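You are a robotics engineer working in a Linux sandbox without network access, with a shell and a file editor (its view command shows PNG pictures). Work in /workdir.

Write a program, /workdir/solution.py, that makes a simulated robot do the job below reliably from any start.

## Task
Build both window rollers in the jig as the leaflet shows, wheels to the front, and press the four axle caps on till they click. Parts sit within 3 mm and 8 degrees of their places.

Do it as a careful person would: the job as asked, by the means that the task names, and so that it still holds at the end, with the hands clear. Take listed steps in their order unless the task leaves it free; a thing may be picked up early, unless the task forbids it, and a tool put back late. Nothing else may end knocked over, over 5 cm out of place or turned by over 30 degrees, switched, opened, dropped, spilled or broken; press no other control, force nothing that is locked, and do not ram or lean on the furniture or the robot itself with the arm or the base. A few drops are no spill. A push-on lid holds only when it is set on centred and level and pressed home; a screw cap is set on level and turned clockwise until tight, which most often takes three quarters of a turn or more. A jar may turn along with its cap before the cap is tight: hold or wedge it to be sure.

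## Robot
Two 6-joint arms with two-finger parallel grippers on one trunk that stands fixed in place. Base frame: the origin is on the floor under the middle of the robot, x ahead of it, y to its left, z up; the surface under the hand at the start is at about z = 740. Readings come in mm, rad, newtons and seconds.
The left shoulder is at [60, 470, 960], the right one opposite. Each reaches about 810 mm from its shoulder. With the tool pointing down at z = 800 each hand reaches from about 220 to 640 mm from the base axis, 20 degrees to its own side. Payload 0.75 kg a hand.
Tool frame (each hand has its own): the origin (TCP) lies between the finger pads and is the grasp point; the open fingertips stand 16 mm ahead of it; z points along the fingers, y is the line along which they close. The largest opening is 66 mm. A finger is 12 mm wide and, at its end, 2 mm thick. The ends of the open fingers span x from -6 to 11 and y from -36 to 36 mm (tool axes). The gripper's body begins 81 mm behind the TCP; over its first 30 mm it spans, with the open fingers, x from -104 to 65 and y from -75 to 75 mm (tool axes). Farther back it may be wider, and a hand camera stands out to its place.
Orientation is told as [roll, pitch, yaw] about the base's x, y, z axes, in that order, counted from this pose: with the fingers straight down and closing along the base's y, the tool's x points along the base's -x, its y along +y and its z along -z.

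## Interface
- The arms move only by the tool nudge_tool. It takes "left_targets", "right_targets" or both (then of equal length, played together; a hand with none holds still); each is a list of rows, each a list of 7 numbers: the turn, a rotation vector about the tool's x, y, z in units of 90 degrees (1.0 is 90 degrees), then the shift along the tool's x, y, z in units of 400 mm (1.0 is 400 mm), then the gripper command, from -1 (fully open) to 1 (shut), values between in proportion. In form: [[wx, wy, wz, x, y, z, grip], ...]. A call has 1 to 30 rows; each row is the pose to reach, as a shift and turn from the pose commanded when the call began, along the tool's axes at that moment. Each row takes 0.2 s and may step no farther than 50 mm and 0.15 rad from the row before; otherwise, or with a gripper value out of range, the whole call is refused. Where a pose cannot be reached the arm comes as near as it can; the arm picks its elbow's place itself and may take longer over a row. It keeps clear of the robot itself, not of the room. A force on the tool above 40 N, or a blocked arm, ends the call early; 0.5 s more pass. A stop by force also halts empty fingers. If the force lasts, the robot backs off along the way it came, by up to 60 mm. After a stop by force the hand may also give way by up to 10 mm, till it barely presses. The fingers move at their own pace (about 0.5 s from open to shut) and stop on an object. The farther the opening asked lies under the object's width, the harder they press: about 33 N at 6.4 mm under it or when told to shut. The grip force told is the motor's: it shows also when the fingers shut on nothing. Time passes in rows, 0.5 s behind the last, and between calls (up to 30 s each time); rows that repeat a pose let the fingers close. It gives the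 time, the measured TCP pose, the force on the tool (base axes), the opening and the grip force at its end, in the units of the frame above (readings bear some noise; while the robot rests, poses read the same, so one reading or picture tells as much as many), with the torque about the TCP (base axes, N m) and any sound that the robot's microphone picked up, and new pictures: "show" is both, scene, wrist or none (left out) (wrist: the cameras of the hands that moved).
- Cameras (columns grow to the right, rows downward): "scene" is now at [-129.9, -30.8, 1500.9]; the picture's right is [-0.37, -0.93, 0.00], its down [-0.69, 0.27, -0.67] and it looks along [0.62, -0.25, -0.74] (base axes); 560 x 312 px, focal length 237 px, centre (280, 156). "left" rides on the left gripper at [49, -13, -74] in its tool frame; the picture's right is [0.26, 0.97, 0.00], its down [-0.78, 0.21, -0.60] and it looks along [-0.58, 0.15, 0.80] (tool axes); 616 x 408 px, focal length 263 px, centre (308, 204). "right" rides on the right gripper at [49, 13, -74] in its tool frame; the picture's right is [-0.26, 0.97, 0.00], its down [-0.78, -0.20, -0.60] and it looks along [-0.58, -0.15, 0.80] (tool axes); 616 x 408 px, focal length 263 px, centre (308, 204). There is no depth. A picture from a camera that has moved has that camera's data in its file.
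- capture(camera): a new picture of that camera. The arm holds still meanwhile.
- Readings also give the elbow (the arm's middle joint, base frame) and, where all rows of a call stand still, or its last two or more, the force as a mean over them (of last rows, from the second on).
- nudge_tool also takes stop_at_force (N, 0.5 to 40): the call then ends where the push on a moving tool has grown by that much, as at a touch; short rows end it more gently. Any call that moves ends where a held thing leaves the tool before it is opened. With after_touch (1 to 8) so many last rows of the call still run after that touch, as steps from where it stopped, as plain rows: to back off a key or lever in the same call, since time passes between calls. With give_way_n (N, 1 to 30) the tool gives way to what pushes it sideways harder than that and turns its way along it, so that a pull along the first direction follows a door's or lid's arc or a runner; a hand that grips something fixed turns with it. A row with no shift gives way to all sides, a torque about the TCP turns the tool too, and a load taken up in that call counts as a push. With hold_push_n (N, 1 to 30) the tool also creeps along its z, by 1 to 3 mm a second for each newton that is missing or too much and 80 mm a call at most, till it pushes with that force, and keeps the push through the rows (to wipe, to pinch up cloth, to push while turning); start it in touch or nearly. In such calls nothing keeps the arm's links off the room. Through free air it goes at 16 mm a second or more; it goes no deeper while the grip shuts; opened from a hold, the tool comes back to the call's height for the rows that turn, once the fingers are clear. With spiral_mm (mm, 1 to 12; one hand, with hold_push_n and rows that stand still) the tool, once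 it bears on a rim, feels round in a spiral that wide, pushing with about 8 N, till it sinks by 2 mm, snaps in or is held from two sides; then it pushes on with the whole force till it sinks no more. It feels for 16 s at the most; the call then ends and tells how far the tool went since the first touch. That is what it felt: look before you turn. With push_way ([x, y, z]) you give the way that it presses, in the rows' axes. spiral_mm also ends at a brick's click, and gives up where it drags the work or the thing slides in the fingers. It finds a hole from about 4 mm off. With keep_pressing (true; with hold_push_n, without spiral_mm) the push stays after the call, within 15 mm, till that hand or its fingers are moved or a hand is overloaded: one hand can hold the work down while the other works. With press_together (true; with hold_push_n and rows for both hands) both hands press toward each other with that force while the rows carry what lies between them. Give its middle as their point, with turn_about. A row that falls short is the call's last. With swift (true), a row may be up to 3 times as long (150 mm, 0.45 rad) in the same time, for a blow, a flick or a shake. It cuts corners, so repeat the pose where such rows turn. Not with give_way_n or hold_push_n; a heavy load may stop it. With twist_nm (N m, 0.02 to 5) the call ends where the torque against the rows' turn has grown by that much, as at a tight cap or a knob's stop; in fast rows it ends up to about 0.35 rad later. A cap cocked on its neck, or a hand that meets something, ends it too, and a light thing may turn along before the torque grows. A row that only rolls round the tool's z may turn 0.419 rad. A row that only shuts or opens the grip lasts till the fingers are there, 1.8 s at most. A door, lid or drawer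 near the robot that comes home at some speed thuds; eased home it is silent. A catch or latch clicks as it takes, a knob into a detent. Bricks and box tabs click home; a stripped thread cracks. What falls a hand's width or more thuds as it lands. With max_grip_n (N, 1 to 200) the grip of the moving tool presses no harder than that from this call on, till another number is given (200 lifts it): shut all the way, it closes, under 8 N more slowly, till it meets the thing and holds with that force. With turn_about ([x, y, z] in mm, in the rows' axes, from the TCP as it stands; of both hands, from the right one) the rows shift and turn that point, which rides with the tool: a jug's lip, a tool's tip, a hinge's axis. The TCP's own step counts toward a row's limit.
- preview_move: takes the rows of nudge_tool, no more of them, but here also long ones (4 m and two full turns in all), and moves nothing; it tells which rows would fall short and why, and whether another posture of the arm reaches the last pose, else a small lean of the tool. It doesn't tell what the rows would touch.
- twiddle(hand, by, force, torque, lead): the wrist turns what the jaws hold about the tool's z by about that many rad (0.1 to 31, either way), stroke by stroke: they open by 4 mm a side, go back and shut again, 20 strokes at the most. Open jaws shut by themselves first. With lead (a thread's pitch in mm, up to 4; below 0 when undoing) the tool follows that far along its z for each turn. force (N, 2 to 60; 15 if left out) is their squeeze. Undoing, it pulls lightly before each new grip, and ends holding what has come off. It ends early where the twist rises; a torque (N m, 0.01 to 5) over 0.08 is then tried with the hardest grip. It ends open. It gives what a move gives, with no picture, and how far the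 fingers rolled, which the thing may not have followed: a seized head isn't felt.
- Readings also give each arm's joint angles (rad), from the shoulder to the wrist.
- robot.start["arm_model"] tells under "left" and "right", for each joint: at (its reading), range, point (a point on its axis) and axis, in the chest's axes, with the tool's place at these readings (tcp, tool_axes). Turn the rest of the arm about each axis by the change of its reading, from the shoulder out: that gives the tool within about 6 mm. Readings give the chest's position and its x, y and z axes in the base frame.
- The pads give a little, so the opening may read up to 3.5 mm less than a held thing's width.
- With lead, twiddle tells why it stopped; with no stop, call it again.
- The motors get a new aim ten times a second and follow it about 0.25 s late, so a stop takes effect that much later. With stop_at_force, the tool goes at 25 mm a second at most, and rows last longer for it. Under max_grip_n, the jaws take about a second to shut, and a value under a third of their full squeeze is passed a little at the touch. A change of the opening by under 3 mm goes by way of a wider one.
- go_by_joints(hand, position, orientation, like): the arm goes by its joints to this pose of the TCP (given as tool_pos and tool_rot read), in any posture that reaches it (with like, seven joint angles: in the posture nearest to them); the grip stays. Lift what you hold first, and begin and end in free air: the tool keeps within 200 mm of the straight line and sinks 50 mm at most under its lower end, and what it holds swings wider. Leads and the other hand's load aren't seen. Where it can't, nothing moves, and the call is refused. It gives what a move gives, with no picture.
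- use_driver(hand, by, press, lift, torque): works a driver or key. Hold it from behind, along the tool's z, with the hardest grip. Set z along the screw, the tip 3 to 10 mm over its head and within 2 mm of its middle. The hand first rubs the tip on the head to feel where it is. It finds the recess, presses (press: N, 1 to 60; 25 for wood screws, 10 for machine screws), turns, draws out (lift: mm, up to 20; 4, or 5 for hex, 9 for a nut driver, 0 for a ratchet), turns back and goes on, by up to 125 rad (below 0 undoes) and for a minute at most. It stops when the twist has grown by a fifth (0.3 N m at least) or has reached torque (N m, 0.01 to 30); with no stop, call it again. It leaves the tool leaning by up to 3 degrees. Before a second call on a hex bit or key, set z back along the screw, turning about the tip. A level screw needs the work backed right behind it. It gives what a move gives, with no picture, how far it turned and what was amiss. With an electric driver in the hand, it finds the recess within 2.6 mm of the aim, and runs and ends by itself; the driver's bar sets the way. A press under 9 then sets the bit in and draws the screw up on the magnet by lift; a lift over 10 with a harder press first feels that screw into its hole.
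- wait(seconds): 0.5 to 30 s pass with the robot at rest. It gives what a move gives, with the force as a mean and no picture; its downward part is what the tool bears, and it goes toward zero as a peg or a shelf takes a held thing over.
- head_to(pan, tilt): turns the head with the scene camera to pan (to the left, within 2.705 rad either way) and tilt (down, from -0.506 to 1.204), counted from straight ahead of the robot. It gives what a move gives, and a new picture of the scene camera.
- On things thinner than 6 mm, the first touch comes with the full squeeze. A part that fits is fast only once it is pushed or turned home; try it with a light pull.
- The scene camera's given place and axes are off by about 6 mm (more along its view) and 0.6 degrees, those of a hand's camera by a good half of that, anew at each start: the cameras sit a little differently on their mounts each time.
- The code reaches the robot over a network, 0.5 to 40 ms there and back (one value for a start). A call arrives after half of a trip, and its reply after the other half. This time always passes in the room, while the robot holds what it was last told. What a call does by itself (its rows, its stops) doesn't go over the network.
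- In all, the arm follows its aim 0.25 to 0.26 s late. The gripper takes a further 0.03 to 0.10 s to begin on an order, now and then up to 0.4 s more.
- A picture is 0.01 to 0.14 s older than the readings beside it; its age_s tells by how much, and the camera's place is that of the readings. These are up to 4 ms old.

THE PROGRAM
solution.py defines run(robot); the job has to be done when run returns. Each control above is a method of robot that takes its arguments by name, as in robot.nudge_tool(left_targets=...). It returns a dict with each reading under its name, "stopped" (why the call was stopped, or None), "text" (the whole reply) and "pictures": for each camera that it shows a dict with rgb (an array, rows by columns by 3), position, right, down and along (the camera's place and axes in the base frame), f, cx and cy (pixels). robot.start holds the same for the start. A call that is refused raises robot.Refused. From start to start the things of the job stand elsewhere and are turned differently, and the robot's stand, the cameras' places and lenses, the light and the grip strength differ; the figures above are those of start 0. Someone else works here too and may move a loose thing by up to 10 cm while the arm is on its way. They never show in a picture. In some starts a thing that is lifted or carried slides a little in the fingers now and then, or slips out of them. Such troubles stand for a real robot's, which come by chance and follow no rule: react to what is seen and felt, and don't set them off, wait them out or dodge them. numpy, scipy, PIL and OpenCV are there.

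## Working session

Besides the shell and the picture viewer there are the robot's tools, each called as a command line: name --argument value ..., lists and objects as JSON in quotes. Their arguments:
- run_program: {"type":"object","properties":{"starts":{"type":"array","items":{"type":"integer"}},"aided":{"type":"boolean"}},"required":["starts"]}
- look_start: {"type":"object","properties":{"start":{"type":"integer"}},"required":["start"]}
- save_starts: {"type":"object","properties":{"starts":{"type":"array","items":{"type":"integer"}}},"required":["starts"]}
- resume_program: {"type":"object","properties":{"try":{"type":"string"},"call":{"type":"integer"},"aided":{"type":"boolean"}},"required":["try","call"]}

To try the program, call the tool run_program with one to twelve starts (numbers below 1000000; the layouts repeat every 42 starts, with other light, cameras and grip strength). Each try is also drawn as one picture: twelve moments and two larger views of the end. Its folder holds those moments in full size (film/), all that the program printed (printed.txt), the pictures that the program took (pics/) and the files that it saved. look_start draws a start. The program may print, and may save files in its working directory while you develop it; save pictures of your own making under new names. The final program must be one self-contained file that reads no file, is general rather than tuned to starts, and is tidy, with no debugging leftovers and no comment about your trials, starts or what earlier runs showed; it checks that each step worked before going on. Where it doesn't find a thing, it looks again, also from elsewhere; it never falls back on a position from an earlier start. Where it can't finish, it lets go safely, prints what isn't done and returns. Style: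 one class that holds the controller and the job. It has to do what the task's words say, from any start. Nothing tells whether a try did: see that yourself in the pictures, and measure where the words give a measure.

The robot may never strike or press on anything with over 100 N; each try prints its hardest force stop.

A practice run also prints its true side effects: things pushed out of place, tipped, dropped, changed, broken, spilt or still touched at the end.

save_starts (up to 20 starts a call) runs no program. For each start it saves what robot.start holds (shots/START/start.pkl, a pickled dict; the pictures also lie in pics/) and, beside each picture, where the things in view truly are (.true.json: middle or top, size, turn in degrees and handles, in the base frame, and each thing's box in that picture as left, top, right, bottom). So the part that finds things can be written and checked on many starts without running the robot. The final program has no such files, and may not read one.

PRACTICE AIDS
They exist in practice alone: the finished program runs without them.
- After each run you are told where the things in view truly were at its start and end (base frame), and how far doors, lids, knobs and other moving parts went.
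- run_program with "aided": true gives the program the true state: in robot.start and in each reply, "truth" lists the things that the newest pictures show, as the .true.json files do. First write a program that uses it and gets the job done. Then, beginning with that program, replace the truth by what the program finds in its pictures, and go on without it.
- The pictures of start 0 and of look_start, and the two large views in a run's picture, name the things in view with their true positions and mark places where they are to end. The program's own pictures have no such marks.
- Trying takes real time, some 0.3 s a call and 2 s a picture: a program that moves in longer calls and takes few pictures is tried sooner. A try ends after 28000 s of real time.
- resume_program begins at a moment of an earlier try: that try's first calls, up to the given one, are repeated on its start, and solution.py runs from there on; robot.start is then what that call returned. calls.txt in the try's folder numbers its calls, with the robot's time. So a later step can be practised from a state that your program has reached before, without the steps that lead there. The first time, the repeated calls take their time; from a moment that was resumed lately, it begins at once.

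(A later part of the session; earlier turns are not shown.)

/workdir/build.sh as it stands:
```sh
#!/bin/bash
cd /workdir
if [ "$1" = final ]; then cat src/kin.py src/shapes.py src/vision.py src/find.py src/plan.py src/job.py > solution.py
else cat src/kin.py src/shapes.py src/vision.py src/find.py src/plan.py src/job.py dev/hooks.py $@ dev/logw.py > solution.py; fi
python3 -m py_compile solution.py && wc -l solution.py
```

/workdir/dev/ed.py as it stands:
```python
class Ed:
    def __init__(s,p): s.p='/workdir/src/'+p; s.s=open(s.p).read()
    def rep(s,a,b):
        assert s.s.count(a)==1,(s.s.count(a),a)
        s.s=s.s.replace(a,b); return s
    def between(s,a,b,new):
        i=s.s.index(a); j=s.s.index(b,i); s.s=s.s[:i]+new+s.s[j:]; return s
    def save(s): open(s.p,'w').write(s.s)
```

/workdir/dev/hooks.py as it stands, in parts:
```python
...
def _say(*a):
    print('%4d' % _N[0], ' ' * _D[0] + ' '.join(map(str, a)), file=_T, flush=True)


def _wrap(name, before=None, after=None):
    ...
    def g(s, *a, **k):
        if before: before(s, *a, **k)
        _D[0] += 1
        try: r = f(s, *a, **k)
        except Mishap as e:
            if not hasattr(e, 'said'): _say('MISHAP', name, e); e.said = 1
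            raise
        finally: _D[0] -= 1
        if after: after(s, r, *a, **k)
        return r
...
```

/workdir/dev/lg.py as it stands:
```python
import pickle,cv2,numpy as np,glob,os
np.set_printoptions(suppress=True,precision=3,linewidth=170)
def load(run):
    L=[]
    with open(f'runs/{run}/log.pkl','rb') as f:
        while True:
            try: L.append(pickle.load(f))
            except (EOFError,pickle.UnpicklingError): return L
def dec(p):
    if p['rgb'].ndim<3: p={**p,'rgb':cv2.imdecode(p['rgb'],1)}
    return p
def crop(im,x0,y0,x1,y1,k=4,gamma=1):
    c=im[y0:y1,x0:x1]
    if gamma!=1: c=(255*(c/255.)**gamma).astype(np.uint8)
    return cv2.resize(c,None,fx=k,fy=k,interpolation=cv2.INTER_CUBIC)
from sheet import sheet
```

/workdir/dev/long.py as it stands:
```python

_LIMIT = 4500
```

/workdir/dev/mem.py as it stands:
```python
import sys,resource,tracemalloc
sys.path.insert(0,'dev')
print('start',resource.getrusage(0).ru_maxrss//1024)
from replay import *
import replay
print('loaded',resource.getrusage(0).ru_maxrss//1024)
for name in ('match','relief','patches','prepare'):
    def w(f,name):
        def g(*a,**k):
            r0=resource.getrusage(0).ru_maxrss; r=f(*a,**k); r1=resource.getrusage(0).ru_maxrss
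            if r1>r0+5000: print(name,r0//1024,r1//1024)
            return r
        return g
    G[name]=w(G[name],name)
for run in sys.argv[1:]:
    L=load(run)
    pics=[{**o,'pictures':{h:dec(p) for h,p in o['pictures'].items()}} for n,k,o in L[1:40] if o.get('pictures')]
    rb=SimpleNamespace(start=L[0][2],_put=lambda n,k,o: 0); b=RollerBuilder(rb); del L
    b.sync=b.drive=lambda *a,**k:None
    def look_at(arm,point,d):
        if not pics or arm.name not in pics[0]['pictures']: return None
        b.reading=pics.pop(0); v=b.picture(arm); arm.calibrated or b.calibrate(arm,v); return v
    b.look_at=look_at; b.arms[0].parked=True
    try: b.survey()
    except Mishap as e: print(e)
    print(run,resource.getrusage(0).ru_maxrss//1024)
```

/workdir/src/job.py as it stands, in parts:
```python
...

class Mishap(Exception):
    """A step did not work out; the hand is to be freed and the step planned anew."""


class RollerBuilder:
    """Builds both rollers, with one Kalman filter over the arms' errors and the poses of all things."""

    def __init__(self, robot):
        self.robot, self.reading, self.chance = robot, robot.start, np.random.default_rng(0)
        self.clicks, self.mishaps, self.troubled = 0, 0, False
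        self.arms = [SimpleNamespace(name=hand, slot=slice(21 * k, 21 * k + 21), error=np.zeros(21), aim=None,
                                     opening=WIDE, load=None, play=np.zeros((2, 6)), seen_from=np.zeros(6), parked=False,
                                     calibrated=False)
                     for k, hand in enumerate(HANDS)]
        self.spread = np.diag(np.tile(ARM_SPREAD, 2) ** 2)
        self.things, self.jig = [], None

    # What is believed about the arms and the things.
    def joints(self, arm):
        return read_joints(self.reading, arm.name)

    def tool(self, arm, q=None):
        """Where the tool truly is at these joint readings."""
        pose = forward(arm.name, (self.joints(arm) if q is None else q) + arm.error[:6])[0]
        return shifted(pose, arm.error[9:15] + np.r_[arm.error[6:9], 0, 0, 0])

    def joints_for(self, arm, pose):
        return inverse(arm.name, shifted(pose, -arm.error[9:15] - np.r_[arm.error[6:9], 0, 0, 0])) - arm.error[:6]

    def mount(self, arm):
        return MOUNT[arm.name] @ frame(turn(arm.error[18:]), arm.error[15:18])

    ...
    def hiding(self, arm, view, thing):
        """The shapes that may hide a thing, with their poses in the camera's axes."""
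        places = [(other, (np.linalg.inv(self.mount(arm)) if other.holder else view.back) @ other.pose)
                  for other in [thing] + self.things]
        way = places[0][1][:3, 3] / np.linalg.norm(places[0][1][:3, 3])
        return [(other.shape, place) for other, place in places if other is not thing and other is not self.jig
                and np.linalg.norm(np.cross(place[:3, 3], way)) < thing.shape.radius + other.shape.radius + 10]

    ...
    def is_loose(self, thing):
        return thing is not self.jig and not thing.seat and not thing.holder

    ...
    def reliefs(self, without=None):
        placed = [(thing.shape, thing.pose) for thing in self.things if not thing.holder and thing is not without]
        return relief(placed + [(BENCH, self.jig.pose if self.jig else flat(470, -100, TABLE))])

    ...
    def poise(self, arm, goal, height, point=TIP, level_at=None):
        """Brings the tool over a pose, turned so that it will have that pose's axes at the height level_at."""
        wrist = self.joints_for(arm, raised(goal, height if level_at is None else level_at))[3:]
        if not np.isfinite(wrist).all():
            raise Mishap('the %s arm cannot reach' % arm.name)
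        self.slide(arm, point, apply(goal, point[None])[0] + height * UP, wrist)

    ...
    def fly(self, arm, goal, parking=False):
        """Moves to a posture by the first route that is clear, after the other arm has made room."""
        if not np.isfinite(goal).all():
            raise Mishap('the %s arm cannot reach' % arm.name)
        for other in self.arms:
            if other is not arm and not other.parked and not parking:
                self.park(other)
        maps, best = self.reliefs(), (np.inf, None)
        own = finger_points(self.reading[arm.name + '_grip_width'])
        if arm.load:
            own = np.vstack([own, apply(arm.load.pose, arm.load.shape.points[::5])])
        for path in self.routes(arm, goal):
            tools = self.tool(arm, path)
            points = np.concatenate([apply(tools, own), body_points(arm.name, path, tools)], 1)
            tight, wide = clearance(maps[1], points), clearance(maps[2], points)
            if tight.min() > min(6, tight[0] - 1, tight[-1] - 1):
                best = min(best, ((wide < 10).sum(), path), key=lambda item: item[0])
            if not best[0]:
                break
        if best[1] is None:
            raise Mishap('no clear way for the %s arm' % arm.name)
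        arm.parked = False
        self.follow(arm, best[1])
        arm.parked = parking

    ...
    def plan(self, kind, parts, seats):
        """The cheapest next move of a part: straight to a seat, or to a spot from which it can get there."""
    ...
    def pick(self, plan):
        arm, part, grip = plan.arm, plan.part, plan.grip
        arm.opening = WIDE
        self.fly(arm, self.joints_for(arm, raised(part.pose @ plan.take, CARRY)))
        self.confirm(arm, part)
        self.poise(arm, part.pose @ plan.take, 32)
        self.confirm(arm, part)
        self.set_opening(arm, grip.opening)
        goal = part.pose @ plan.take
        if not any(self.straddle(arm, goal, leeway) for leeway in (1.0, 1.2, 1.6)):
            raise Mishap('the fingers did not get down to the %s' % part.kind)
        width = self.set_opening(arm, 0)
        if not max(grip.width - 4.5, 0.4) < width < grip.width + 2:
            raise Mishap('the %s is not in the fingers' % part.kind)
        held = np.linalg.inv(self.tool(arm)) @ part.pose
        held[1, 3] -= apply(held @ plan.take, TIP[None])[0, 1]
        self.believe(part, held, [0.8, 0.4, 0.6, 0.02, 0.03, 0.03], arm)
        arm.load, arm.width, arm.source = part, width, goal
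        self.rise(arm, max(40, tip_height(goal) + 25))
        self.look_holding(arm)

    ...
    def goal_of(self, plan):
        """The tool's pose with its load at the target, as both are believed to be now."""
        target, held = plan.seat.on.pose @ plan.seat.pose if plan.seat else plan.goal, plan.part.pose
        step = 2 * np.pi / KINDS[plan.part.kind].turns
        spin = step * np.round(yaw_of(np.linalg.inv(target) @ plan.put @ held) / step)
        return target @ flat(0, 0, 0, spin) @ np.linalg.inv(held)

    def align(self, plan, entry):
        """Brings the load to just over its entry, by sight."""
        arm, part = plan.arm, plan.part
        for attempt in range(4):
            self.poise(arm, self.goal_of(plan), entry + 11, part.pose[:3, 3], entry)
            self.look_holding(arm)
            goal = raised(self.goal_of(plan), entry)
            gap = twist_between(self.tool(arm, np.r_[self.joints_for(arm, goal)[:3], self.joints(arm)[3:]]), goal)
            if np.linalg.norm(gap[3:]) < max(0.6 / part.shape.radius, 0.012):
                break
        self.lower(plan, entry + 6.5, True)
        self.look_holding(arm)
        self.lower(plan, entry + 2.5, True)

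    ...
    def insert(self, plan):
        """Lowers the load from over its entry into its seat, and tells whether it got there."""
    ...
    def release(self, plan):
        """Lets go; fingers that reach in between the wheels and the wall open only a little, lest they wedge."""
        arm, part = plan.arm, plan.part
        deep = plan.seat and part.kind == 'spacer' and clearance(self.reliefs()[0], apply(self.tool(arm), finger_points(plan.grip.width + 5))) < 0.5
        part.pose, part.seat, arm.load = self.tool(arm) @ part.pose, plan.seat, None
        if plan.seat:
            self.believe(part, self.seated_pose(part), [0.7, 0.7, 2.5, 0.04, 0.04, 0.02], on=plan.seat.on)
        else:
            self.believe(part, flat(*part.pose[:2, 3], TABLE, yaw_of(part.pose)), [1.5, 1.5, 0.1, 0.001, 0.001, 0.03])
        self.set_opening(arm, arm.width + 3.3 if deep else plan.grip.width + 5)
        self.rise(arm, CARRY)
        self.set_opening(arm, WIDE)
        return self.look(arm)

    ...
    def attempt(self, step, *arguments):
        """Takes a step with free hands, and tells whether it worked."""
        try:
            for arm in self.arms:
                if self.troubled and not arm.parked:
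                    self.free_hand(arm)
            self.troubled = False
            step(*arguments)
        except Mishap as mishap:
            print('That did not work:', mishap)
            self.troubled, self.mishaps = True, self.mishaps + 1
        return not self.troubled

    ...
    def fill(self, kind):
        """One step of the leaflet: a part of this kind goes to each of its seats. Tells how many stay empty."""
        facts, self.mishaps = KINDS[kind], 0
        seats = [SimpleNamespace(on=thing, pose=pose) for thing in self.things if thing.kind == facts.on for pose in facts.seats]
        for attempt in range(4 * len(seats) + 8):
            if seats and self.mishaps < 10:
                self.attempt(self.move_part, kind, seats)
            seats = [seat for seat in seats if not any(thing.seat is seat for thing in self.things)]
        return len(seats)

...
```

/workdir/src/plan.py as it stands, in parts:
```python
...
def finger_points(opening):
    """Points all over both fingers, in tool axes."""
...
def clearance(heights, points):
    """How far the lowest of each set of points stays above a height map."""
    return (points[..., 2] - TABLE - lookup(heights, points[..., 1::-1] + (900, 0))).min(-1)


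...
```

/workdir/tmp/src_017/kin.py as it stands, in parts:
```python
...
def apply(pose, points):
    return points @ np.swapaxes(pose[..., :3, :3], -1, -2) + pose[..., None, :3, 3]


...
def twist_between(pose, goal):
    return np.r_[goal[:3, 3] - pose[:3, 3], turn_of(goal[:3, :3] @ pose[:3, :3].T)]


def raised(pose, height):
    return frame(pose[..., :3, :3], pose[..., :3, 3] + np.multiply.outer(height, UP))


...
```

```bash
cd /workdir && ls runs | tr '\n' ' ' | cut -c1-1800; echo; for r in runs/01[5678]*; do echo "$r: $(grep -h MISHAP $r/trace.txt | awk '{$2="";$3=""; print}' | tr -s ' ' | cut -c1-50 | tr '\n' ';' | cut -c1-260)"; done
```

```text
002_start1 005_start0 006_start6 007_start0 008_start0 009_start0 009_start1 009_start2 009_start4 009_start5 009_start9 010_start0 010_start2 011_start11 012_start11 013_start11 013_start19 013_start22 014_start11 014_start15 014_start5 015_start1 015_start12 015_start13 015_start14 015_start2 015_start26 015_start28 015_start33 015_start7 015_start9 016_start100 016_start101 016_start13 016_start44 016_start58 016_start68 016_start7 016_start74 017_start1 017_start11 017_start13 017_start2 017_start26 017_start7 018_start210 018_start211 018_start214 018_start215 018_start219 018_start222 018_start223 018_start224 018_start226 018_start238 018_start242 018_start243 019_start255 019_start257 019_start259 019_start260 019_start261 019_start263 019_start266 019_start267 019_start270 019_start285 rp_014_start11 rp_014_start15 rp_015_start1 rp_015_start12 rp_015_start13 rp_015_start14 rp_015_start2 rp_015_start26 rp_015_start28 rp_015_start33 rp_015_start7 rp_015_start9 rp_016_start100 rp_016_start101 rp_016_start13 rp_016_start44 rp_016_start58 rp_016_start68 rp_016_start7 rp_016_start74 

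runs/015_start1: 
runs/015_start12: 
runs/015_start13: 
runs/015_start14: 
runs/015_start2: 
runs/015_start26: 
runs/015_start28: 
runs/015_start33: 
runs/015_start7: 
runs/015_start9: 
runs/016_start100: 
runs/016_start101: 
runs/016_start13: 
runs/016_start44: 
runs/016_start58: 
runs/016_start68: 
runs/016_start7: 39 the jig could not be measured;
runs/016_start74: 
runs/017_start1: 228 no clear way for the left arm;232 no clear way for the left arm;235 no clear way for the left arm;239 no clear way for the left arm;243 no clear way for the left arm;247 no clear way for the left arm;251 no clear way for the left arm;255 no clear way for t
runs/017_start11: 28 a housing is not where it was seen;345 the right arm was stopped: stopped in row 7 (r;440 a cap is not where it was seen;
runs/017_start13: 119 the fingers did not get down to the wheel;347 the spacer does not sit right;360 the fingers did not get down to the spacer;375 the spacer is not in the fingers;389 the fingers did not get down to the spacer;403 the fingers did not get down to the spacer;40
runs/017_start2: 57 a housing is not where it was seen;280 the spacer is not in the fingers;286 a spacer is not where it was seen;330 the right arm was stopped: stopped in row 7 (r;380 the spacer is not in the fingers;386 a spacer is not where it was seen;416 the right arm was
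runs/017_start26: 393 the fingers did not get down to the cap;
runs/017_start7: 88 the fingers did not get down to the housing;106 the right arm was stopped: stopped in row 9 (r;
runs/018_start210: 
runs/018_start211: 257 the spacer slipped out;
runs/018_start214: 112 the wheel is not in the fingers;
runs/018_start215: 
runs/018_start219: 
runs/018_start222: 90 the housing does not sit right;313 the spacer does not sit right;338 the fingers did not get down to the spacer;342 no way to take a spacer;346 no way to take a spacer;350 no way to take a spacer;354 no way to take a spacer;358 no way to take a spacer;362 n
runs/018_start223: 127 the housing does not sit right;
runs/018_start224: 
runs/018_start226: 297 the left arm was stopped: out of reach;345 the spacer does not sit right;348 no way to take a spacer;351 no way to take a spacer;354 no way to take a spacer;357 no way to take a spacer;360 no way to take a spacer;364 no way to take a spacer;368 no way to t
runs/018_start238: 
runs/018_start242: 
runs/018_start243: 149 the wheel is not in the fingers;155 a wheel is not where it was seen;315 the right arm was stopped: stopped in row 10 (;
```

```bash
cd /workdir && python3 - <<'E'
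import sys; sys.path.insert(0,'dev')
from ed import Ed
e=Ed('job.py')
e.rep('''class Mishap(Exception):
    """A step did not work out; the hand is to be freed and the step planned anew."""


''','')
e.s=e.s.replace('except Mishap as mishap','except (RuntimeError, ValueError) as mishap').replace('Mishap(','RuntimeError(')
e.rep('''    """Builds both rollers, with one Kalman filter over the arms' errors and the poses of all things."""
''','''    """Builds both rollers, with one Kalman filter over the arms' errors and the poses of all things.

    A step that does not work out raises RuntimeError; the hand is then freed and the step planned anew.
    """
''')
e.rep('''            goal = raised(self.goal_of(plan), entry)
            gap = twist_between(self.tool(arm, np.r_[self.joints_for(arm, goal)[:3], self.joints(arm)[3:]]), goal)
''','''            goal = raised(self.goal_of(plan), entry)
            gap = twist_between(self.tool(arm, np.r_[self.posture(arm, goal)[:3], self.joints(arm)[3:]]), goal)
''')
e.rep('''        wrist = self.joints_for(arm, raised(goal, height if level_at is None else level_at))[3:]
        if not np.isfinite(wrist).all():
            raise RuntimeError('the %s arm cannot reach' % arm.name)
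''','''        wrist = self.posture(arm, raised(goal, height if level_at is None else level_at))[3:]
''')
e.rep('''        if not np.isfinite(goal).all():
            raise RuntimeError('the %s arm cannot reach' % arm.name)
        for other''','''        for other''')
e.rep('''    def mount(self, arm):''','''    def posture(self, arm, pose):
        q = self.joints_for(arm, pose)
        if not np.isfinite(q).all():
            raise RuntimeError('the %s arm cannot reach' % arm.name)
        return q

    def mount(self, arm):''')
e.s=e.s.replace('self.fly(arm, self.joints_for(','self.fly(arm, self.posture(')
e.rep('''        deep = plan.seat and part.kind == 'spacer' and clearance(self.reliefs()[0], apply(self.tool(arm), finger_points(plan.grip.width + 5))) < 0.5
''','''        fingers = apply(self.tool(arm), finger_points(plan.grip.width + 5))
        deep = plan.seat and part.kind == 'spacer' and clearance(self.reliefs()[0], fingers) < 0.5
''')
e.rep('''        seats = [SimpleNamespace(on=thing, pose=pose) for thing in self.things if thing.kind == facts.on for pose in facts.seats]
''','''        seats = [SimpleNamespace(on=thing, pose=pose) for thing in self.things
                 if thing.kind == facts.on and not self.is_loose(thing) for pose in facts.seats]
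''')
e.save()
s=open('dev/hooks.py').read()
s=s.replace("except Mishap as e:\n            if not hasattr(e, 'said'): _say('MISHAP', name, e); e.said = 1","except (RuntimeError, ValueError) as e:\n            if not hasattr(e, 'said'):\n                _say('MISHAP', name, e); e.said = 1\n                if not isinstance(e, RuntimeError): import traceback; _say('CRASH', traceback.format_exc()[-900:])")
open('dev/hooks.py','w').write(s)
E
grep -n "Mishap" dev/*.py src/*.py | head; ./build.sh dev/long.py
```

```text
dev/flytest.py:28:            except Mishap as e: out.append('FAIL '+kind+str([(t.pose[:2,3]-(jx,jy)) for t in parts])); break
dev/flytest.py:36:            except Mishap as e: out.append('FLY %s %s'%(kind,e))
dev/mem.py:25:    except Mishap as e: print(e)
dev/plantest.py:16:            except Mishap as e: out.append('FAIL '+kind+str([(t.pose[:2,3]-(jx,jy)) for t in parts])); break
dev/replay.py:36:    except Mishap as e: print(run,e)
1490 solution.py
```

```bash
cd /workdir && sed -i 's/except Mishap/except RuntimeError/' dev/flytest.py dev/mem.py dev/plantest.py dev/replay.py
```

```text
(no output)
```

run_program --starts '[300,301,302,303,304,305,306,307,308,309,310,311]'

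```text
start 300: the program ran to its end; ended at 884 s after 455 calls; force stops 0; side effects: none; picture: runs/020_start300/film.png
truly, at the start (base frame, mm): roller housing middle [572.0, 231.0, 753.0], turned 76.0 degrees; red spacer middle [368.0, -44.0, 745.0], turned -103.0 degrees; gold cover plate middle [527.0, -267.0, 749.0], turned -77.0 degrees; nylon wheel middle [426.0, 128.0, 745.0], turned 124.0 degrees; nylon wheel middle [309.0, -6.0, 745.0], turned 65.0 degrees; roller housing middle [501.0, 162.0, 753.0], turned 90.0 degrees; red spacer middle [273.0, -313.0, 745.0], turned -133.0 degrees; gold cover plate middle [422.0, -266.0, 749.0], turned -89.0 degrees; nylon wheel middle [336.0, 188.0, 745.0], turned 95.0 degrees; nylon wheel middle [344.0, 104.0, 745.0], turned 101.0 degrees; black axle cap middle [463.0, -237.0, 746.0], turned 97.0 degrees; black axle cap middle [448.0, -178.0, 746.0], turned -153.0 degrees; black axle cap middle [361.0, -143.0, 746.0], turned 97.0 degrees; black axle cap middle [363.0, -221.0, 746.0], turned 103.0 degrees; roller leaflet middle [657.0, -54.0, 883.0], turned -90.0 degrees; clear filter housing middle [440.0, 304.0, 802.0], turned 90.0 degrees
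truly, at the end (base frame, mm): roller housing middle [519.0, -55.0, 769.0], turned -90.0 degrees; red spacer middle [447.0, -55.0, 765.0], turned -90.0 degrees; gold cover plate middle [519.0, -55.0, 780.0], turned -90.0 degrees; nylon wheel middle [511.0, -86.0, 765.0], turned 155.0 degrees; roller housing middle [451.0, -55.0, 769.0], turned -90.0 degrees; gold cover plate middle [451.0, -55.0, 780.0], turned -90.0 degrees; nylon wheel middle [443.0, -86.0, 765.0], turned -128.0 degrees; nylon wheel middle [443.0, -24.0, 765.0], turned 100.0 degrees; black axle cap middle [444.0, -86.0, 780.0], turned -54.0 degrees; clear filter housing middle [388.0, 389.0, 802.0], turned 90.0 degrees; swan neck spout middle [300.0, 377.0, 810.0], turned -90.0 degrees; grey inlet elbow middle [313.0, 517.0, 755.0], turned -75.0 degrees; red flow knob middle [386.0, 499.0, 750.0], turned -90.0 degrees; clear filter housing middle [440.0, 304.0, 802.0], turned 90.0 degrees; clear filter housing middle [515.0, 372.0, 802.0], turned 90.0 degrees; orange sealing ring middle [311.0, 630.0, 743.0], turned 90.0 degrees
Both rollers are built.

start 301: the program ran to its end; ended at 928 s after 476 calls; force stops 0; side effects: none; picture: runs/020_start301/film.png
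truly, at the start (base frame, mm): roller housing middle [530.0, 146.0, 753.0], turned 48.0 degrees; red spacer middle [521.0, -292.0, 745.0], turned 14.0 degrees; gold cover plate middle [394.0, -141.0, 749.0], turned 174.0 degrees; nylon wheel middle [419.0, 203.0, 745.0], turned 112.0 degrees; nylon wheel middle [414.0, 146.0, 745.0], turned 80.0 degrees; roller housing middle [385.0, 42.0, 753.0], turned -2.0 degrees; red spacer middle [511.0, -180.0, 745.0], turned 88.0 degrees; gold cover plate middle [376.0, -54.0, 749.0], turned 4.0 degrees; nylon wheel middle [351.0, 201.0, 745.0], turned 174.0 degrees; nylon wheel middle [354.0, 150.0, 745.0], turned 117.0 degrees; black axle cap middle [435.0, -197.0, 746.0], turned 102.0 degrees; black axle cap middle [472.0, -249.0, 746.0], turned 128.0 degrees; black axle cap middle [325.0, -286.0, 746.0], turned 86.0 degrees; clear filter housing middle [490.0, 304.0, 802.0], turned 90.0 degrees; clear filter housing middle [438.0, 389.0, 802.0], turned 90.0 degrees; swan neck spout middle [350.0, 377.0, 810.0], turned -90.0 degrees
truly, at the end (base frame, mm): roller housing middle [569.0, -55.0, 769.0], turned -90.0 degrees; red spacer middle [565.0, -55.0, 765.0], turned 90.0 degrees; gold cover plate middle [501.0, -54.0, 780.0], turned -90.0 degrees; nylon wheel middle [494.0, -24.0, 765.0], turned -39.0 degrees; nylon wheel middle [562.0, -85.0, 765.0], turned 90.0 degrees; roller housing middle [501.0, -55.0, 769.0], turned -90.0 degrees; red spacer middle [497.0, -55.0, 765.0], turned 90.0 degrees; gold cover plate middle [569.0, -55.0, 780.0], turned -90.0 degrees; nylon wheel middle [562.0, -23.0, 765.0], turned -40.0 degrees; nylon wheel middle [494.0, -86.0, 765.0], turned -3.0 degrees; black axle cap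 middle [562.0, -86.0, 780.0], turned -67.0 degrees; black axle cap middle [494.0, -24.0, 780.0], turned 56.0 degrees; swan neck spout middle [350.0, 377.0, 810.0], turned -90.0 degrees; clear filter housing middle [438.0, 389.0, 802.0], turned 90.0 degrees; grey inlet elbow middle [363.0, 517.0, 755.0], turned -75.0 degrees; red flow knob middle [436.0, 499.0, 750.0], turned -90.0 degrees
Both rollers are built.

start 302: the program ran to its end; ended at 960 s after 501 calls; force stops 0; side effects: none; picture: runs/020_start302/film.png
truly, at the start (base frame, mm): roller housing middle [536.0, 256.0, 753.0], turned 61.0 degrees; red spacer middle [328.0, 39.0, 745.0], turned -111.0 degrees; gold cover plate middle [495.0, -251.0, 749.0], turned 175.0 degrees; nylon wheel middle [491.0, 131.0, 745.0], turned 125.0 degrees; nylon wheel middle [360.0, 126.0, 745.0], turned 80.0 degrees; roller housing middle [425.0, 126.0, 753.0], turned 87.0 degrees; red spacer middle [297.0, 194.0, 745.0], turned 40.0 degrees; gold cover plate middle [338.0, -62.0, 749.0], turned 151.0 degrees; nylon wheel middle [386.0, 237.0, 745.0], turned -68.0 degrees; nylon wheel middle [295.0, 119.0, 745.0], turned 108.0 degrees; black axle cap middle [412.0, -200.0, 746.0], turned 67.0 degrees; black axle cap middle [451.0, -183.0, 746.0], turned -159.0 degrees; black axle cap middle [379.0, -281.0, 746.0], turned 99.0 degrees; black axle cap middle [324.0, -291.0, 746.0], turned -82.0 degrees; clear filter housing middle [440.0, 304.0, 802.0], turned 90.0 degrees; clear filter housing middle [388.0, 389.0, 802.0], turned 90.0 degrees
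truly, at the end (base frame, mm): roller housing middle [519.0, -55.0, 769.0], turned -90.0 degrees; red spacer middle [447.0, -55.0, 765.0], turned -90.0 degrees; gold cover plate middle [518.0, -55.0, 780.0], turned -90.0 degrees; nylon wheel middle [512.0, -86.0, 765.0], turned -166.0 degrees; nylon wheel middle [443.0, -24.0, 765.0], turned -128.0 degrees; roller housing middle [451.0, -55.0, 769.0], turned -90.0 degrees; red spacer middle [516.0, -55.0, 765.0], turned -93.0 degrees; gold cover plate middle [450.0, -55.0, 780.0], turned -90.0 degrees; nylon wheel middle [443.0, -86.0, 765.0], turned 142.0 degrees; nylon wheel middle [512.0, -24.0, 765.0], turned -41.0 degrees; black axle cap middle [444.0, -24.0, 780.0], turned -128.0 degrees; black axle cap middle [512.0, -24.0, 780.0], turned -10.0 degrees; clear filter housing middle [388.0, 389.0, 802.0], turned 90.0 degrees; swan neck spout middle [300.0, 377.0, 810.0], turned -90.0 degrees; grey inlet elbow middle [313.0, 517.0, 755.0], turned -75.0 degrees; red flow knob middle [386.0, 499.0, 750.0], turned -90.0 degrees
Both rollers are built.

start 303: the program ran to its end; ended at 959 s after 508 calls; force stops 0; side effects: none; picture: runs/020_start303/film.png
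truly, at the start (base frame, mm): roller housing middle [527.0, 135.0, 753.0], turned 28.0 degrees; red spacer middle [461.0, -203.0, 745.0], turned 75.0 degrees; gold cover plate middle [525.0, -353.0, 749.0], turned -168.0 degrees; nylon wheel middle [439.0, 152.0, 745.0], turned 89.0 degrees; nylon wheel middle [427.0, 98.0, 745.0], turned 85.0 degrees; roller housing middle [386.0, 9.0, 753.0], turned 176.0 degrees; red spacer middle [325.0, -317.0, 745.0], turned -111.0 degrees; gold cover plate middle [365.0, -166.0, 749.0], turned 109.0 degrees; nylon wheel middle [424.0, 204.0, 745.0], turned -110.0 degrees; nylon wheel middle [504.0, 23.0, 745.0], turned 74.0 degrees; black axle cap middle [442.0, -263.0, 746.0], turned 118.0 degrees; black axle cap middle [545.0, -277.0, 746.0], turned -161.0 degrees; black axle cap middle [486.0, -252.0, 746.0], turned 72.0 degrees; black axle cap middle [346.0, -373.0, 746.0], turned 77.0 degrees; roller leaflet middle [698.0, -107.0, 883.0], turned -87.0 degrees; clear filter housing middle [490.0, 255.0, 802.0], turned 90.0 degrees
truly, at the end (base frame, mm): roller housing middle [569.0, -105.0, 769.0], turned -90.0 degrees; red spacer middle [498.0, -104.0, 765.0], turned 90.0 degrees; gold cover plate middle [569.0, -104.0, 780.0], turned -90.0 degrees; nylon wheel middle [494.0, -136.0, 765.0], turned 60.0 degrees; roller housing middle [502.0, -105.0, 769.0], turned -90.0 degrees; gold cover plate middle [502.0, -105.0, 780.0], turned -90.0 degrees; nylon wheel middle [494.0, -74.0, 765.0], turned 127.0 degrees; nylon wheel middle [562.0, -74.0, 765.0], turned 59.0 degrees; black axle cap middle [562.0, -74.0, 780.0], turned -85.0 degrees; swan neck spout middle [350.0, 327.0, 810.0], turned -90.0 degrees;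 grey inlet elbow middle [363.0, 467.0, 755.0], turned -75.0 degrees; clear filter housing middle [438.0, 340.0, 802.0], turned 90.0 degrees; red flow knob middle [436.0, 450.0, 750.0], turned -90.0 degrees; orange sealing ring middle [361.0, 581.0, 743.0], turned 90.0 degrees; clear filter housing middle [490.0, 255.0, 802.0], turned 90.0 degrees; water filter base middle [545.0, 510.0, 767.0], turned -90.0 degrees
That did not work: the right arm was stopped: stopped in row 14 (right hand): the held thing left the tool; the commanded pose is now the measured one
Both rollers are built.

start 304: the program ran to its end; ended at 1648 s after 858 calls; force stops 0; side effects: none; picture: runs/020_start304/film.png
truly, at the start (base frame, mm): roller housing middle [572.0, 319.0, 753.0], turned -1.0 degrees; red spacer middle [299.0, -62.0, 745.0], turned -112.0 degrees; gold cover plate middle [496.0, -164.0, 749.0], turned -87.0 degrees; nylon wheel middle [356.0, 323.0, 745.0], turned 99.0 degrees; nylon wheel middle [362.0, 202.0, 745.0], turned 79.0 degrees; roller housing middle [465.0, 221.0, 753.0], turned -115.0 degrees; red spacer middle [333.0, 142.0, 745.0], turned 177.0 degrees; gold cover plate middle [327.0, 43.0, 749.0], turned -126.0 degrees; nylon wheel middle [283.0, 268.0, 745.0], turned 115.0 degrees; nylon wheel middle [275.0, 191.0, 745.0], turned 89.0 degrees; black axle cap middle [345.0, -199.0, 746.0], turned -9.0 degrees; black axle cap middle [413.0, -85.0, 746.0], turned -48.0 degrees; black axle cap middle [269.0, -183.0, 746.0], turned 73.0 degrees; clear filter housing middle [388.0, 489.0, 802.0], turned 90.0 degrees; clear filter housing middle [440.0, 404.0, 802.0], turned 90.0 degrees; clear filter housing middle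 [515.0, 472.0, 802.0], turned 90.0 degrees
truly, at the end (base frame, mm): roller housing middle [519.0, 46.0, 769.0], turned -90.0 degrees; gold cover plate middle [518.0, 46.0, 780.0], turned -90.0 degrees; nylon wheel middle [511.0, 77.0, 765.0], turned -56.0 degrees; roller housing middle [451.0, 45.0, 769.0], turned -90.0 degrees; gold cover plate middle [451.0, 45.0, 780.0], turned -90.0 degrees; black axle cap middle [444.0, 14.0, 780.0], turned -100.0 degrees; black axle cap middle [444.0, 76.0, 780.0], turned -138.0 degrees; clear filter housing middle [388.0, 489.0, 802.0], turned 90.0 degrees; swan neck spout middle [300.0, 477.0, 810.0], turned -90.0 degrees; clear filter housing middle [440.0, 404.0, 802.0], turned 90.0 degrees; clear filter housing middle [515.0, 472.0, 802.0], turned 90.0 degrees; grey inlet elbow middle [313.0, 617.0, 755.0], turned -75.0 degrees; red flow knob middle [386.0, 599.0, 750.0], turned -90.0 degrees; water filter base middle [495.0, 660.0, 767.0], turned -90.0 degrees; orange sealing ring middle [311.0, 730.0, 743.0], turned 90.0 degrees; filter leaflet middle [657.0, 660.0, 883.0], turned -90.0 degrees
That did not work: a wheel is not where it was seen
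That did not work: the fingers did not get down to the cap
That did not work: the fingers did not get down to the cap
That did not work: a cap is not where it was seen
That did not work: no cap was found
That did not work: no cap was found
That did not work: no cap was found
That did not work: no cap was found
That did not work: no cap was found
That did not work: no cap was found
That did not work: no cap was found
Not done: 1 of the caps, and all that comes after them in the leaflet

start 305: the program ran to its end; ended at 821 s after 430 calls; force stops 0; side effects: none; picture: runs/020_start305/film.png
truly, at the start (base frame, mm): roller housing middle [426.0, 167.0, 753.0], turned -88.0 degrees; red spacer middle [342.0, -118.0, 745.0], turned 134.0 degrees; gold cover plate middle [513.0, -198.0, 749.0], turned -91.0 degrees; nylon wheel middle [480.0, 222.0, 745.0], turned 66.0 degrees; nylon wheel middle [366.0, 185.0, 745.0], turned 90.0 degrees; roller housing middle [360.0, 72.0, 753.0], turned 102.0 degrees; red spacer middle [300.0, -254.0, 745.0], turned -125.0 degrees; gold cover plate middle [436.0, -205.0, 749.0], turned 95.0 degrees; nylon wheel middle [377.0, 304.0, 745.0], turned 109.0 degrees; nylon wheel middle [286.0, 64.0, 745.0], turned 97.0 degrees; black axle cap middle [285.0, -50.0, 746.0], turned 85.0 degrees; black axle cap middle [281.0, -154.0, 746.0], turned 96.0 degrees; black axle cap middle [347.0, -191.0, 746.0], turned 91.0 degrees; black axle cap middle [290.0, -116.0, 746.0], turned 57.0 degrees; clear filter housing middle [440.0, 354.0, 802.0], turned 90.0 degrees; clear filter housing middle [388.0, 439.0, 802.0], turned 90.0 degrees
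truly, at the end (base frame, mm): roller housing middle [450.0, -5.0, 769.0], turned -90.0 degrees; red spacer middle [515.0, -5.0, 765.0], turned 93.0 degrees; gold cover plate middle [451.0, -5.0, 780.0], turned -90.0 degrees; nylon wheel middle [512.0, 26.0, 765.0], turned -89.0 degrees; nylon wheel middle [443.0, -36.0, 765.0], turned -135.0 degrees; roller housing middle [519.0, -5.0, 769.0], turned -90.0 degrees; gold cover plate middle [518.0, -4.0, 780.0], turned -90.0 degrees; nylon wheel middle [512.0, -36.0, 765.0], turned -25.0 degrees; nylon wheel middle [443.0, 26.0, 765.0], turned -102.0 degrees; black axle cap middle [443.0, 26.0, 780.0], turned -45.0 degrees; black axle cap middle [443.0, -36.0, 780.0], turned -168.0 degrees; clear filter housing middle [388.0, 439.0, 802.0], turned 90.0 degrees; swan neck spout middle [300.0, 427.0, 810.0], turned -90.0 degrees; clear filter housing middle [440.0, 354.0, 802.0], turned 90.0 degrees; grey inlet elbow middle [313.0, 567.0, 755.0], turned -75.0 degrees; clear filter housing middle [515.0, 422.0, 802.0], turned 90.0 degrees
Both rollers are built.

start 306: the program ran to its end; ended at 1120 s after 573 calls; force stops 0; side effects: none; picture: runs/020_start306/film.png
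truly, at the start (base frame, mm): roller housing middle [640.0, 311.0, 753.0], turned 16.0 degrees; red spacer middle [543.0, -192.0, 745.0], turned 51.0 degrees; gold cover plate middle [605.0, -152.0, 749.0], turned 77.0 degrees; nylon wheel middle [504.0, 281.0, 745.0], turned 96.0 degrees; nylon wheel middle [428.0, 105.0, 745.0], turned -136.0 degrees; roller housing middle [426.0, 366.0, 753.0], turned 51.0 degrees; red spacer middle [555.0, 171.0, 745.0], turned -90.0 degrees; gold cover plate middle [431.0, -16.0, 749.0], turned 86.0 degrees; nylon wheel middle [491.0, 189.0, 745.0], turned 52.0 degrees; nylon wheel middle [405.0, 205.0, 745.0], turned 111.0 degrees; black axle cap middle [485.0, -133.0, 746.0], turned 66.0 degrees; black axle cap middle [474.0, -84.0, 746.0], turned 118.0 degrees; black axle cap middle [490.0, -196.0, 746.0], turned 88.0 degrees; black axle cap middle [398.0, -163.0, 746.0], turned 65.0 degrees; clear filter housing middle [540.0, 404.0, 802.0], turned 90.0 degrees; swan neck spout middle [400.0, 477.0, 810.0], turned -90.0 degrees
truly, at the end (base frame, mm): gold cover plate middle [618.0, 45.0, 780.0], turned -90.0 degrees; nylon wheel middle [544.0, 77.0, 765.0], turned -54.0 degrees; nylon wheel middle [612.0, 14.0, 765.0], turned -62.0 degrees; roller housing middle [551.0, 46.0, 769.0], turned -90.0 degrees; gold cover plate middle [550.0, 45.0, 780.0], turned -90.0 degrees; nylon wheel middle [611.0, 76.0, 765.0], turned -50.0 degrees; nylon wheel middle [544.0, 15.0, 765.0], turned -39.0 degrees; black axle cap middle [611.0, 14.0, 780.0], turned -52.0 degrees; black axle cap middle [544.0, 77.0, 780.0], turned 0.0 degrees; black axle cap middle [544.0, 15.0, 780.0], turned -39.0 degrees; swan neck spout middle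 [400.0, 477.0, 810.0], turned -90.0 degrees; clear filter housing middle [488.0, 489.0, 802.0], turned 90.0 degrees; clear filter housing middle [540.0, 404.0, 802.0], turned 90.0 degrees; grey inlet elbow middle [413.0, 617.0, 755.0], turned -75.0 degrees; red flow knob middle [486.0, 599.0, 750.0], turned -90.0 degrees; clear filter housing middle [615.0, 472.0, 802.0], turned 90.0 degrees
Both rollers are built.

start 307: the program ran to its end; ended at 1001 s after 515 calls; force stops 0; side effects: none; picture: runs/020_start307/film.png
truly, at the start (base frame, mm): roller housing middle [433.0, -79.0, 753.0], turned 40.0 degrees; red spacer middle [443.0, -191.0, 745.0], turned -97.0 degrees; gold cover plate middle [610.0, -326.0, 749.0], turned 87.0 degrees; nylon wheel middle [502.0, 192.0, 745.0], turned 104.0 degrees; nylon wheel middle [451.0, 22.0, 745.0], turned 77.0 degrees; roller housing middle [579.0, 93.0, 753.0], turned 146.0 degrees; red spacer middle [475.0, 123.0, 745.0], turned 23.0 degrees; gold cover plate middle [515.0, -259.0, 749.0], turned 91.0 degrees; nylon wheel middle [413.0, 150.0, 745.0], turned 78.0 degrees; nylon wheel middle [377.0, 40.0, 745.0], turned 168.0 degrees; black axle cap middle [371.0, -178.0, 746.0], turned 64.0 degrees; black axle cap middle [447.0, -247.0, 746.0], turned 100.0 degrees; black axle cap middle [463.0, -285.0, 746.0], turned 113.0 degrees; black axle cap middle [465.0, -320.0, 746.0], turned -170.0 degrees; clear filter housing middle [540.0, 254.0, 802.0], turned 90.0 degrees; swan neck spout middle [400.0, 327.0, 810.0], turned -90.0 degrees
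truly, at the end (base frame, mm): roller housing middle [551.0, -104.0, 769.0], turned -90.0 degrees; gold cover plate middle [619.0, -104.0, 780.0], turned -90.0 degrees; nylon wheel middle [543.0, -73.0, 765.0], turned 61.0 degrees; roller housing middle [619.0, -104.0, 769.0], turned -90.0 degrees; red spacer middle [616.0, -104.0, 765.0], turned 92.0 degrees; gold cover plate middle [551.0, -104.0, 780.0], turned -90.0 degrees; swan neck spout middle [400.0, 327.0, 810.0], turned -90.0 degrees; grey inlet elbow middle [413.0, 467.0, 755.0], turned -75.0 degrees; clear filter housing middle [488.0, 339.0, 802.0], turned 90.0 degrees; orange sealing ring middle [411.0, 580.0, 743.0], turned 90.0 degrees; red flow knob middle [486.0, 449.0, 750.0], turned -90.0 degrees; orange sealing ring middle [411.0, 672.0, 743.0], turned 90.0 degrees; clear filter housing middle [540.0, 254.0, 802.0], turned 90.0 degrees; water filter base middle [595.0, 510.0, 767.0], turned -90.0 degrees; clear filter housing middle [615.0, 322.0, 802.0], turned 90.0 degrees; orange sealing ring middle [411.0, 764.0, 743.0], turned 90.0 degrees
Both rollers are built.

start 308: the program ran to its end; ended at 832 s after 459 calls; force stops 0; side effects: none; picture: runs/020_start308/film.png
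truly, at the start (base frame, mm): roller housing middle [501.0, 88.0, 753.0], turned -100.0 degrees; red spacer middle [296.0, -222.0, 745.0], turned -80.0 degrees; gold cover plate middle [373.0, -161.0, 749.0], turned 83.0 degrees; nylon wheel middle [391.0, 154.0, 745.0], turned 86.0 degrees; nylon wheel middle [362.0, 90.0, 745.0], turned 115.0 degrees; roller housing middle [434.0, 54.0, 753.0], turned 80.0 degrees; red spacer middle [289.0, -154.0, 745.0], turned -10.0 degrees; gold cover plate middle [303.0, -34.0, 749.0], turned 24.0 degrees; nylon wheel middle [307.0, 116.0, 745.0], turned 115.0 degrees; nylon wheel middle [300.0, 54.0, 745.0], turned 88.0 degrees; black axle cap middle [496.0, -306.0, 746.0], turned 116.0 degrees; black axle cap middle [431.0, -258.0, 746.0], turned 80.0 degrees; black axle cap middle [394.0, -281.0, 746.0], turned 75.0 degrees; black axle cap middle [362.0, -362.0, 746.0], turned 178.0 degrees; clear filter housing middle [440.0, 254.0, 802.0], turned 90.0 degrees; clear filter housing middle [388.0, 339.0, 802.0], turned 90.0 degrees
truly, at the end (base frame, mm): roller housing middle [519.0, -105.0, 769.0], turned -90.0 degrees; gold cover plate middle [451.0, -104.0, 780.0], turned -90.0 degrees; nylon wheel middle [511.0, -136.0, 765.0], turned 99.0 degrees; nylon wheel middle [443.0, -73.0, 765.0], turned -175.0 degrees; roller housing middle [451.0, -104.0, 769.0], turned -90.0 degrees; gold cover plate middle [519.0, -104.0, 780.0], turned -90.0 degrees; nylon wheel middle [511.0, -74.0, 765.0], turned 90.0 degrees; nylon wheel middle [444.0, -135.0, 765.0], turned -159.0 degrees; black axle cap middle [444.0, -73.0, 780.0], turned 160.0 degrees; black axle cap middle [512.0, -74.0, 780.0], turned -116.0 degrees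; black axle cap middle [444.0, -135.0, 780.0], turned 90.0 degrees; black axle cap middle [512.0, -136.0, 780.0], turned 39.0 degrees; clear filter housing middle [388.0, 339.0, 802.0], turned 90.0 degrees; grey inlet elbow middle [313.0, 467.0, 755.0], turned -75.0 degrees; swan neck spout middle [300.0, 327.0, 810.0], turned -90.0 degrees; red flow knob middle [386.0, 449.0, 750.0], turned -90.0 degrees
Both rollers are built.

start 309: the program ran to its end; ended at 1280 s after 667 calls; force stops 0; side effects: none; picture: runs/020_start309/film.png
truly, at the start (base frame, mm): roller housing middle [483.0, -57.0, 753.0], turned -179.0 degrees; red spacer middle [464.0, 241.0, 745.0], turned 35.0 degrees; gold cover plate middle [364.0, 47.0, 749.0], turned 46.0 degrees; nylon wheel middle [551.0, 194.0, 745.0], turned 59.0 degrees; nylon wheel middle [416.0, 255.0, 745.0], turned 93.0 degrees; roller housing middle [369.0, 155.0, 753.0], turned -3.0 degrees; red spacer middle [600.0, -182.0, 745.0], turned 154.0 degrees; gold cover plate middle [514.0, -160.0, 749.0], turned -98.0 degrees; nylon wheel middle [436.0, 309.0, 745.0], turned 116.0 degrees; nylon wheel middle [360.0, 231.0, 745.0], turned 86.0 degrees; black axle cap middle [321.0, -57.0, 746.0], turned 53.0 degrees; black axle cap middle [360.0, -78.0, 746.0], turned 88.0 degrees; black axle cap middle [415.0, -195.0, 746.0], turned 125.0 degrees; black axle cap middle [356.0, -192.0, 746.0], turned -156.0 degrees; clear filter housing middle [490.0, 405.0, 802.0], turned 90.0 degrees; roller leaflet middle [711.0, 49.0, 883.0], turned -91.0 degrees
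truly, at the end (base frame, mm): roller housing middle [568.0, 46.0, 769.0], turned -90.0 degrees; gold cover plate middle [500.0, 46.0, 780.0], turned -90.0 degrees; nylon wheel middle [562.0, 77.0, 765.0], turned 44.0 degrees; roller housing middle [500.0, 46.0, 769.0], turned -90.0 degrees; gold cover plate middle [568.0, 45.0, 780.0], turned -90.0 degrees; nylon wheel middle [561.0, 15.0, 765.0], turned -49.0 degrees; black axle cap middle [493.0, 77.0, 780.0], turned 68.0 degrees; black axle cap middle [561.0, 77.0, 780.0], turned 169.0 degrees; black axle cap middle [561.0, 15.0, 780.0], turned 56.0 degrees; swan neck spout middle [350.0, 477.0, 810.0], turned -90.0 degrees; clear filter housing middle [438.0, 490.0, 802.0], turned 90.0 degrees; clear filter housing middle [490.0, 405.0, 802.0], turned 90.0 degrees; grey inlet elbow middle [363.0, 617.0, 755.0], turned -75.0 degrees; clear filter housing middle [565.0, 473.0, 802.0], turned 90.0 degrees; orange sealing ring middle [361.0, 731.0, 743.0], turned 90.0 degrees; water filter base middle [545.0, 660.0, 767.0], turned -90.0 degrees
truly, parts that move: light switch rocker turns from -7 (shut) to 7 (open) degrees: 7 at the start, 7 to 7 on the way, 7 at the end
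That did not work: the housing does not go in
That did not work: the housing does not go in
That did not work: the wheel is not in the fingers
That did not work: a wheel is not where it was seen
That did not work: the left arm was stopped: stopped in row 1 (left hand): the held thing left the tool; the commanded pose is now the measured one
That did not work: the left arm was stopped: stopped in row 8 (left hand): the held thing left the tool; the commanded pose is now the measured one
Both rollers are built.

start 310: the program ran to its end; ended at 1247 s after 638 calls; force stops 0; side effects: none; picture: runs/020_start310/film.png
truly, at the start (base frame, mm): roller housing middle [636.0, 184.0, 753.0], turned -89.0 degrees; red spacer middle [428.0, 166.0, 745.0], turned 4.0 degrees; gold cover plate middle [573.0, -142.0, 749.0], turned -131.0 degrees; nylon wheel middle [483.0, 257.0, 745.0], turned 91.0 degrees; nylon wheel middle [394.0, 46.0, 745.0], turned 65.0 degrees; roller housing middle [551.0, 168.0, 753.0], turned -56.0 degrees; red spacer middle [451.0, -112.0, 745.0], turned -6.0 degrees; gold cover plate middle [461.0, 15.0, 749.0], turned -98.0 degrees; nylon wheel middle [398.0, 281.0, 745.0], turned 73.0 degrees; nylon wheel middle [473.0, 133.0, 745.0], turned 6.0 degrees; black axle cap middle [398.0, -104.0, 746.0], turned 88.0 degrees; black axle cap middle [478.0, -264.0, 746.0], turned -86.0 degrees; black axle cap middle [375.0, -143.0, 746.0], turned 71.0 degrees; black axle cap middle [462.0, -223.0, 746.0], turned 60.0 degrees; clear filter housing middle [540.0, 355.0, 802.0], turned 90.0 degrees; clear filter housing middle [488.0, 440.0, 802.0], turned 90.0 degrees
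truly, at the end (base frame, mm): roller housing middle [619.0, -4.0, 769.0], turned -90.0 degrees; gold cover plate middle [618.0, -4.0, 780.0], turned -90.0 degrees; nylon wheel middle [611.0, 27.0, 765.0], turned -31.0 degrees; nylon wheel middle [544.0, -36.0, 765.0], turned 59.0 degrees; roller housing middle [551.0, -5.0, 769.0], turned -90.0 degrees; gold cover plate middle [550.0, -4.0, 780.0], turned -90.0 degrees; nylon wheel middle [543.0, 26.0, 765.0], turned -85.0 degrees; nylon wheel middle [612.0, -35.0, 765.0], turned 6.0 degrees; black axle cap middle [611.0, 27.0, 780.0], turned 118.0 degrees; black axle cap middle [544.0, -36.0, 780.0], turned 78.0 degrees; black axle cap middle [543.0, 26.0, 780.0], turned -172.0 degrees; black axle cap middle [612.0, -35.0, 780.0], turned -30.0 degrees; swan neck spout middle [400.0, 427.0, 810.0], turned -90.0 degrees; clear filter housing middle [488.0, 440.0, 802.0], turned 90.0 degrees; grey inlet elbow middle [413.0, 567.0, 755.0], turned -75.0 degrees; clear filter housing middle [540.0, 355.0, 802.0], turned 90.0 degrees
That did not work: the housing does not sit right
That did not work: the right arm cannot reach
That did not work: the right arm cannot reach
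That did not work: a housing is not where it was seen
That did not work: the right arm cannot reach
That did not work: the plate is not in the fingers
That did not work: a plate is not where it was seen
Both rollers are built.

start 311: the program ran to its end; ended at 1022 s after 515 calls; force stops 0; side effects: none; picture: runs/020_start311/film.png
truly, at the start (base frame, mm): roller housing middle [541.0, 212.0, 753.0], turned -81.0 degrees; red spacer middle [287.0, -50.0, 745.0], turned -51.0 degrees; gold cover plate middle [550.0, -262.0, 749.0], turned -87.0 degrees; nylon wheel middle [309.0, 34.0, 745.0], turned 78.0 degrees; nylon wheel middle [392.0, 71.0, 745.0], turned 111.0 degrees; roller housing middle [465.0, 182.0, 753.0], turned 98.0 degrees; red spacer middle [301.0, 205.0, 745.0], turned 86.0 degrees; gold cover plate middle [445.0, -279.0, 749.0], turned 100.0 degrees; nylon wheel middle [406.0, 180.0, 745.0], turned 75.0 degrees; nylon wheel middle [293.0, 96.0, 745.0], turned 121.0 degrees; black axle cap middle [361.0, -192.0, 746.0], turned 82.0 degrees; black axle cap middle [281.0, -245.0, 746.0], turned 70.0 degrees; black axle cap middle [312.0, -205.0, 746.0], turned -178.0 degrees; clear filter housing middle [440.0, 304.0, 802.0], turned 90.0 degrees; clear filter housing middle [388.0, 389.0, 802.0], turned 90.0 degrees; clear filter housing middle [515.0, 372.0, 802.0], turned 90.0 degrees
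truly, at the end (base frame, mm): roller housing middle [519.0, -55.0, 769.0], turned -90.0 degrees; red spacer middle [515.0, -55.0, 765.0], turned -90.0 degrees; gold cover plate middle [518.0, -55.0, 780.0], turned -90.0 degrees; nylon wheel middle [443.0, -24.0, 765.0], turned 64.0 degrees; nylon wheel middle [512.0, -24.0, 765.0], turned 96.0 degrees; roller housing middle [451.0, -55.0, 769.0], turned -90.0 degrees; red spacer middle [447.0, -55.0, 765.0], turned -90.0 degrees; gold cover plate middle [451.0, -55.0, 780.0], turned -90.0 degrees; nylon wheel middle [444.0, -86.0, 765.0], turned -59.0 degrees; black axle cap middle [444.0, -86.0, 780.0], turned -52.0 degrees; black axle cap middle [444.0, -24.0, 780.0], turned 63.0 degrees; clear filter housing middle [388.0, 389.0, 802.0], turned 90.0 degrees; swan neck spout middle [300.0, 377.0, 810.0], turned -90.0 degrees; grey inlet elbow middle [313.0, 517.0, 755.0], turned -75.0 degrees; red flow knob middle [386.0, 499.0, 750.0], turned -90.0 degrees; clear filter housing middle [440.0, 304.0, 802.0], turned 90.0 degrees
That did not work: a spacer is not where it was seen
Both rollers are built.
```

```bash
cd /workdir; grep -h "MISHAP\|CRASH" runs/020_start30[349]/trace.txt runs/020_start31[01]/trace.txt | cut -c1-130 | uniq | head -40; grep -n "PLAN" runs/020_start304/trace.txt | tail -8 | cut -c1-200
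```

```text
 319    MISHAP glide the right arm was stopped: stopped in row 14 (right hand): the held thing left the tool; the commanded pose i
 135   MISHAP confirm a wheel is not where it was seen
 442  MISHAP pick the fingers did not get down to the cap
 466  MISHAP pick the fingers did not get down to the cap
 543   MISHAP confirm a cap is not where it was seen
  75  MISHAP place the housing does not go in
 140  MISHAP place the housing does not go in
 217  MISHAP pick the wheel is not in the fingers
 223   MISHAP confirm a wheel is not where it was seen
 422    MISHAP glide the left arm was stopped: stopped in row 1 (left hand): the held thing left the tool; the commanded pose is n
 440    MISHAP glide the left arm was stopped: stopped in row 8 (left hand): the held thing left the tool; the commanded pose is n
  62  MISHAP place the housing does not sit right
 128   MISHAP align the right arm cannot reach
 157   MISHAP align the right arm cannot reach
 170   MISHAP confirm a housing is not where it was seen
 188   MISHAP align the right arm cannot reach
 457  MISHAP pick the plate is not in the fingers
 463   MISHAP confirm a plate is not where it was seen
 209   MISHAP confirm a spacer is not where it was seen
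506: 316 PLAN plate left grip w3 az0 lean25 cost 0.4 [ 289.6 -115.5  740.   -90.4] -> [518.1  47.2 770.8 -90. ] seat clock 618.9 cpu 90
566: 350 PLAN cap left grip w14 az0 lean25 cost 0.2 [412.1 -83.8 740.1  -0.5] -> [511.3  16.5 773.3 -90. ] seat clock 680.9 cpu 95
615: 381 PLAN cap right grip w14 az0 lean15 cost 0.3 [ 446.5 -158.4  740.1   -0.4] -> [442.6  16.1 772.9 -90.4] seat clock 738.3 cpu 99
675: 421 PLAN cap right grip w14 az0 lean25 cost 0.4 [ 267.  -182.2  740.    -0. ] -> [443.   78.  773.1 -90.4] seat clock 817.2 cpu 108
707: 446 PLAN cap right grip w14 az0 lean33 cost 0.2 [ 267.6 -181.4  740.    -0. ] -> [443.   78.  773.1 -90.4] seat clock 860.6 cpu 109
737: 470 PLAN cap right grip w14 az0 lean33 cost 0.2 [ 267.7 -181.3  740.1   -0. ] -> [442.9  78.  773.1 -90.4] seat clock 898.6 cpu 109
799: 511 PLAN cap right grip w14 az0 lean39 cost 0.6 [ 344.1 -186.2  739.9    0. ] -> [511.3  78.4 773.2 -90. ] seat clock 970.1 cpu 115
846: 540 PLAN cap right grip w14 az0 lean43 cost 0.9 [ 345.4 -207.1  740.    -0. ] -> [511.2  78.4 773.2 -90. ] seat clock 1022.6 cpu 118
```

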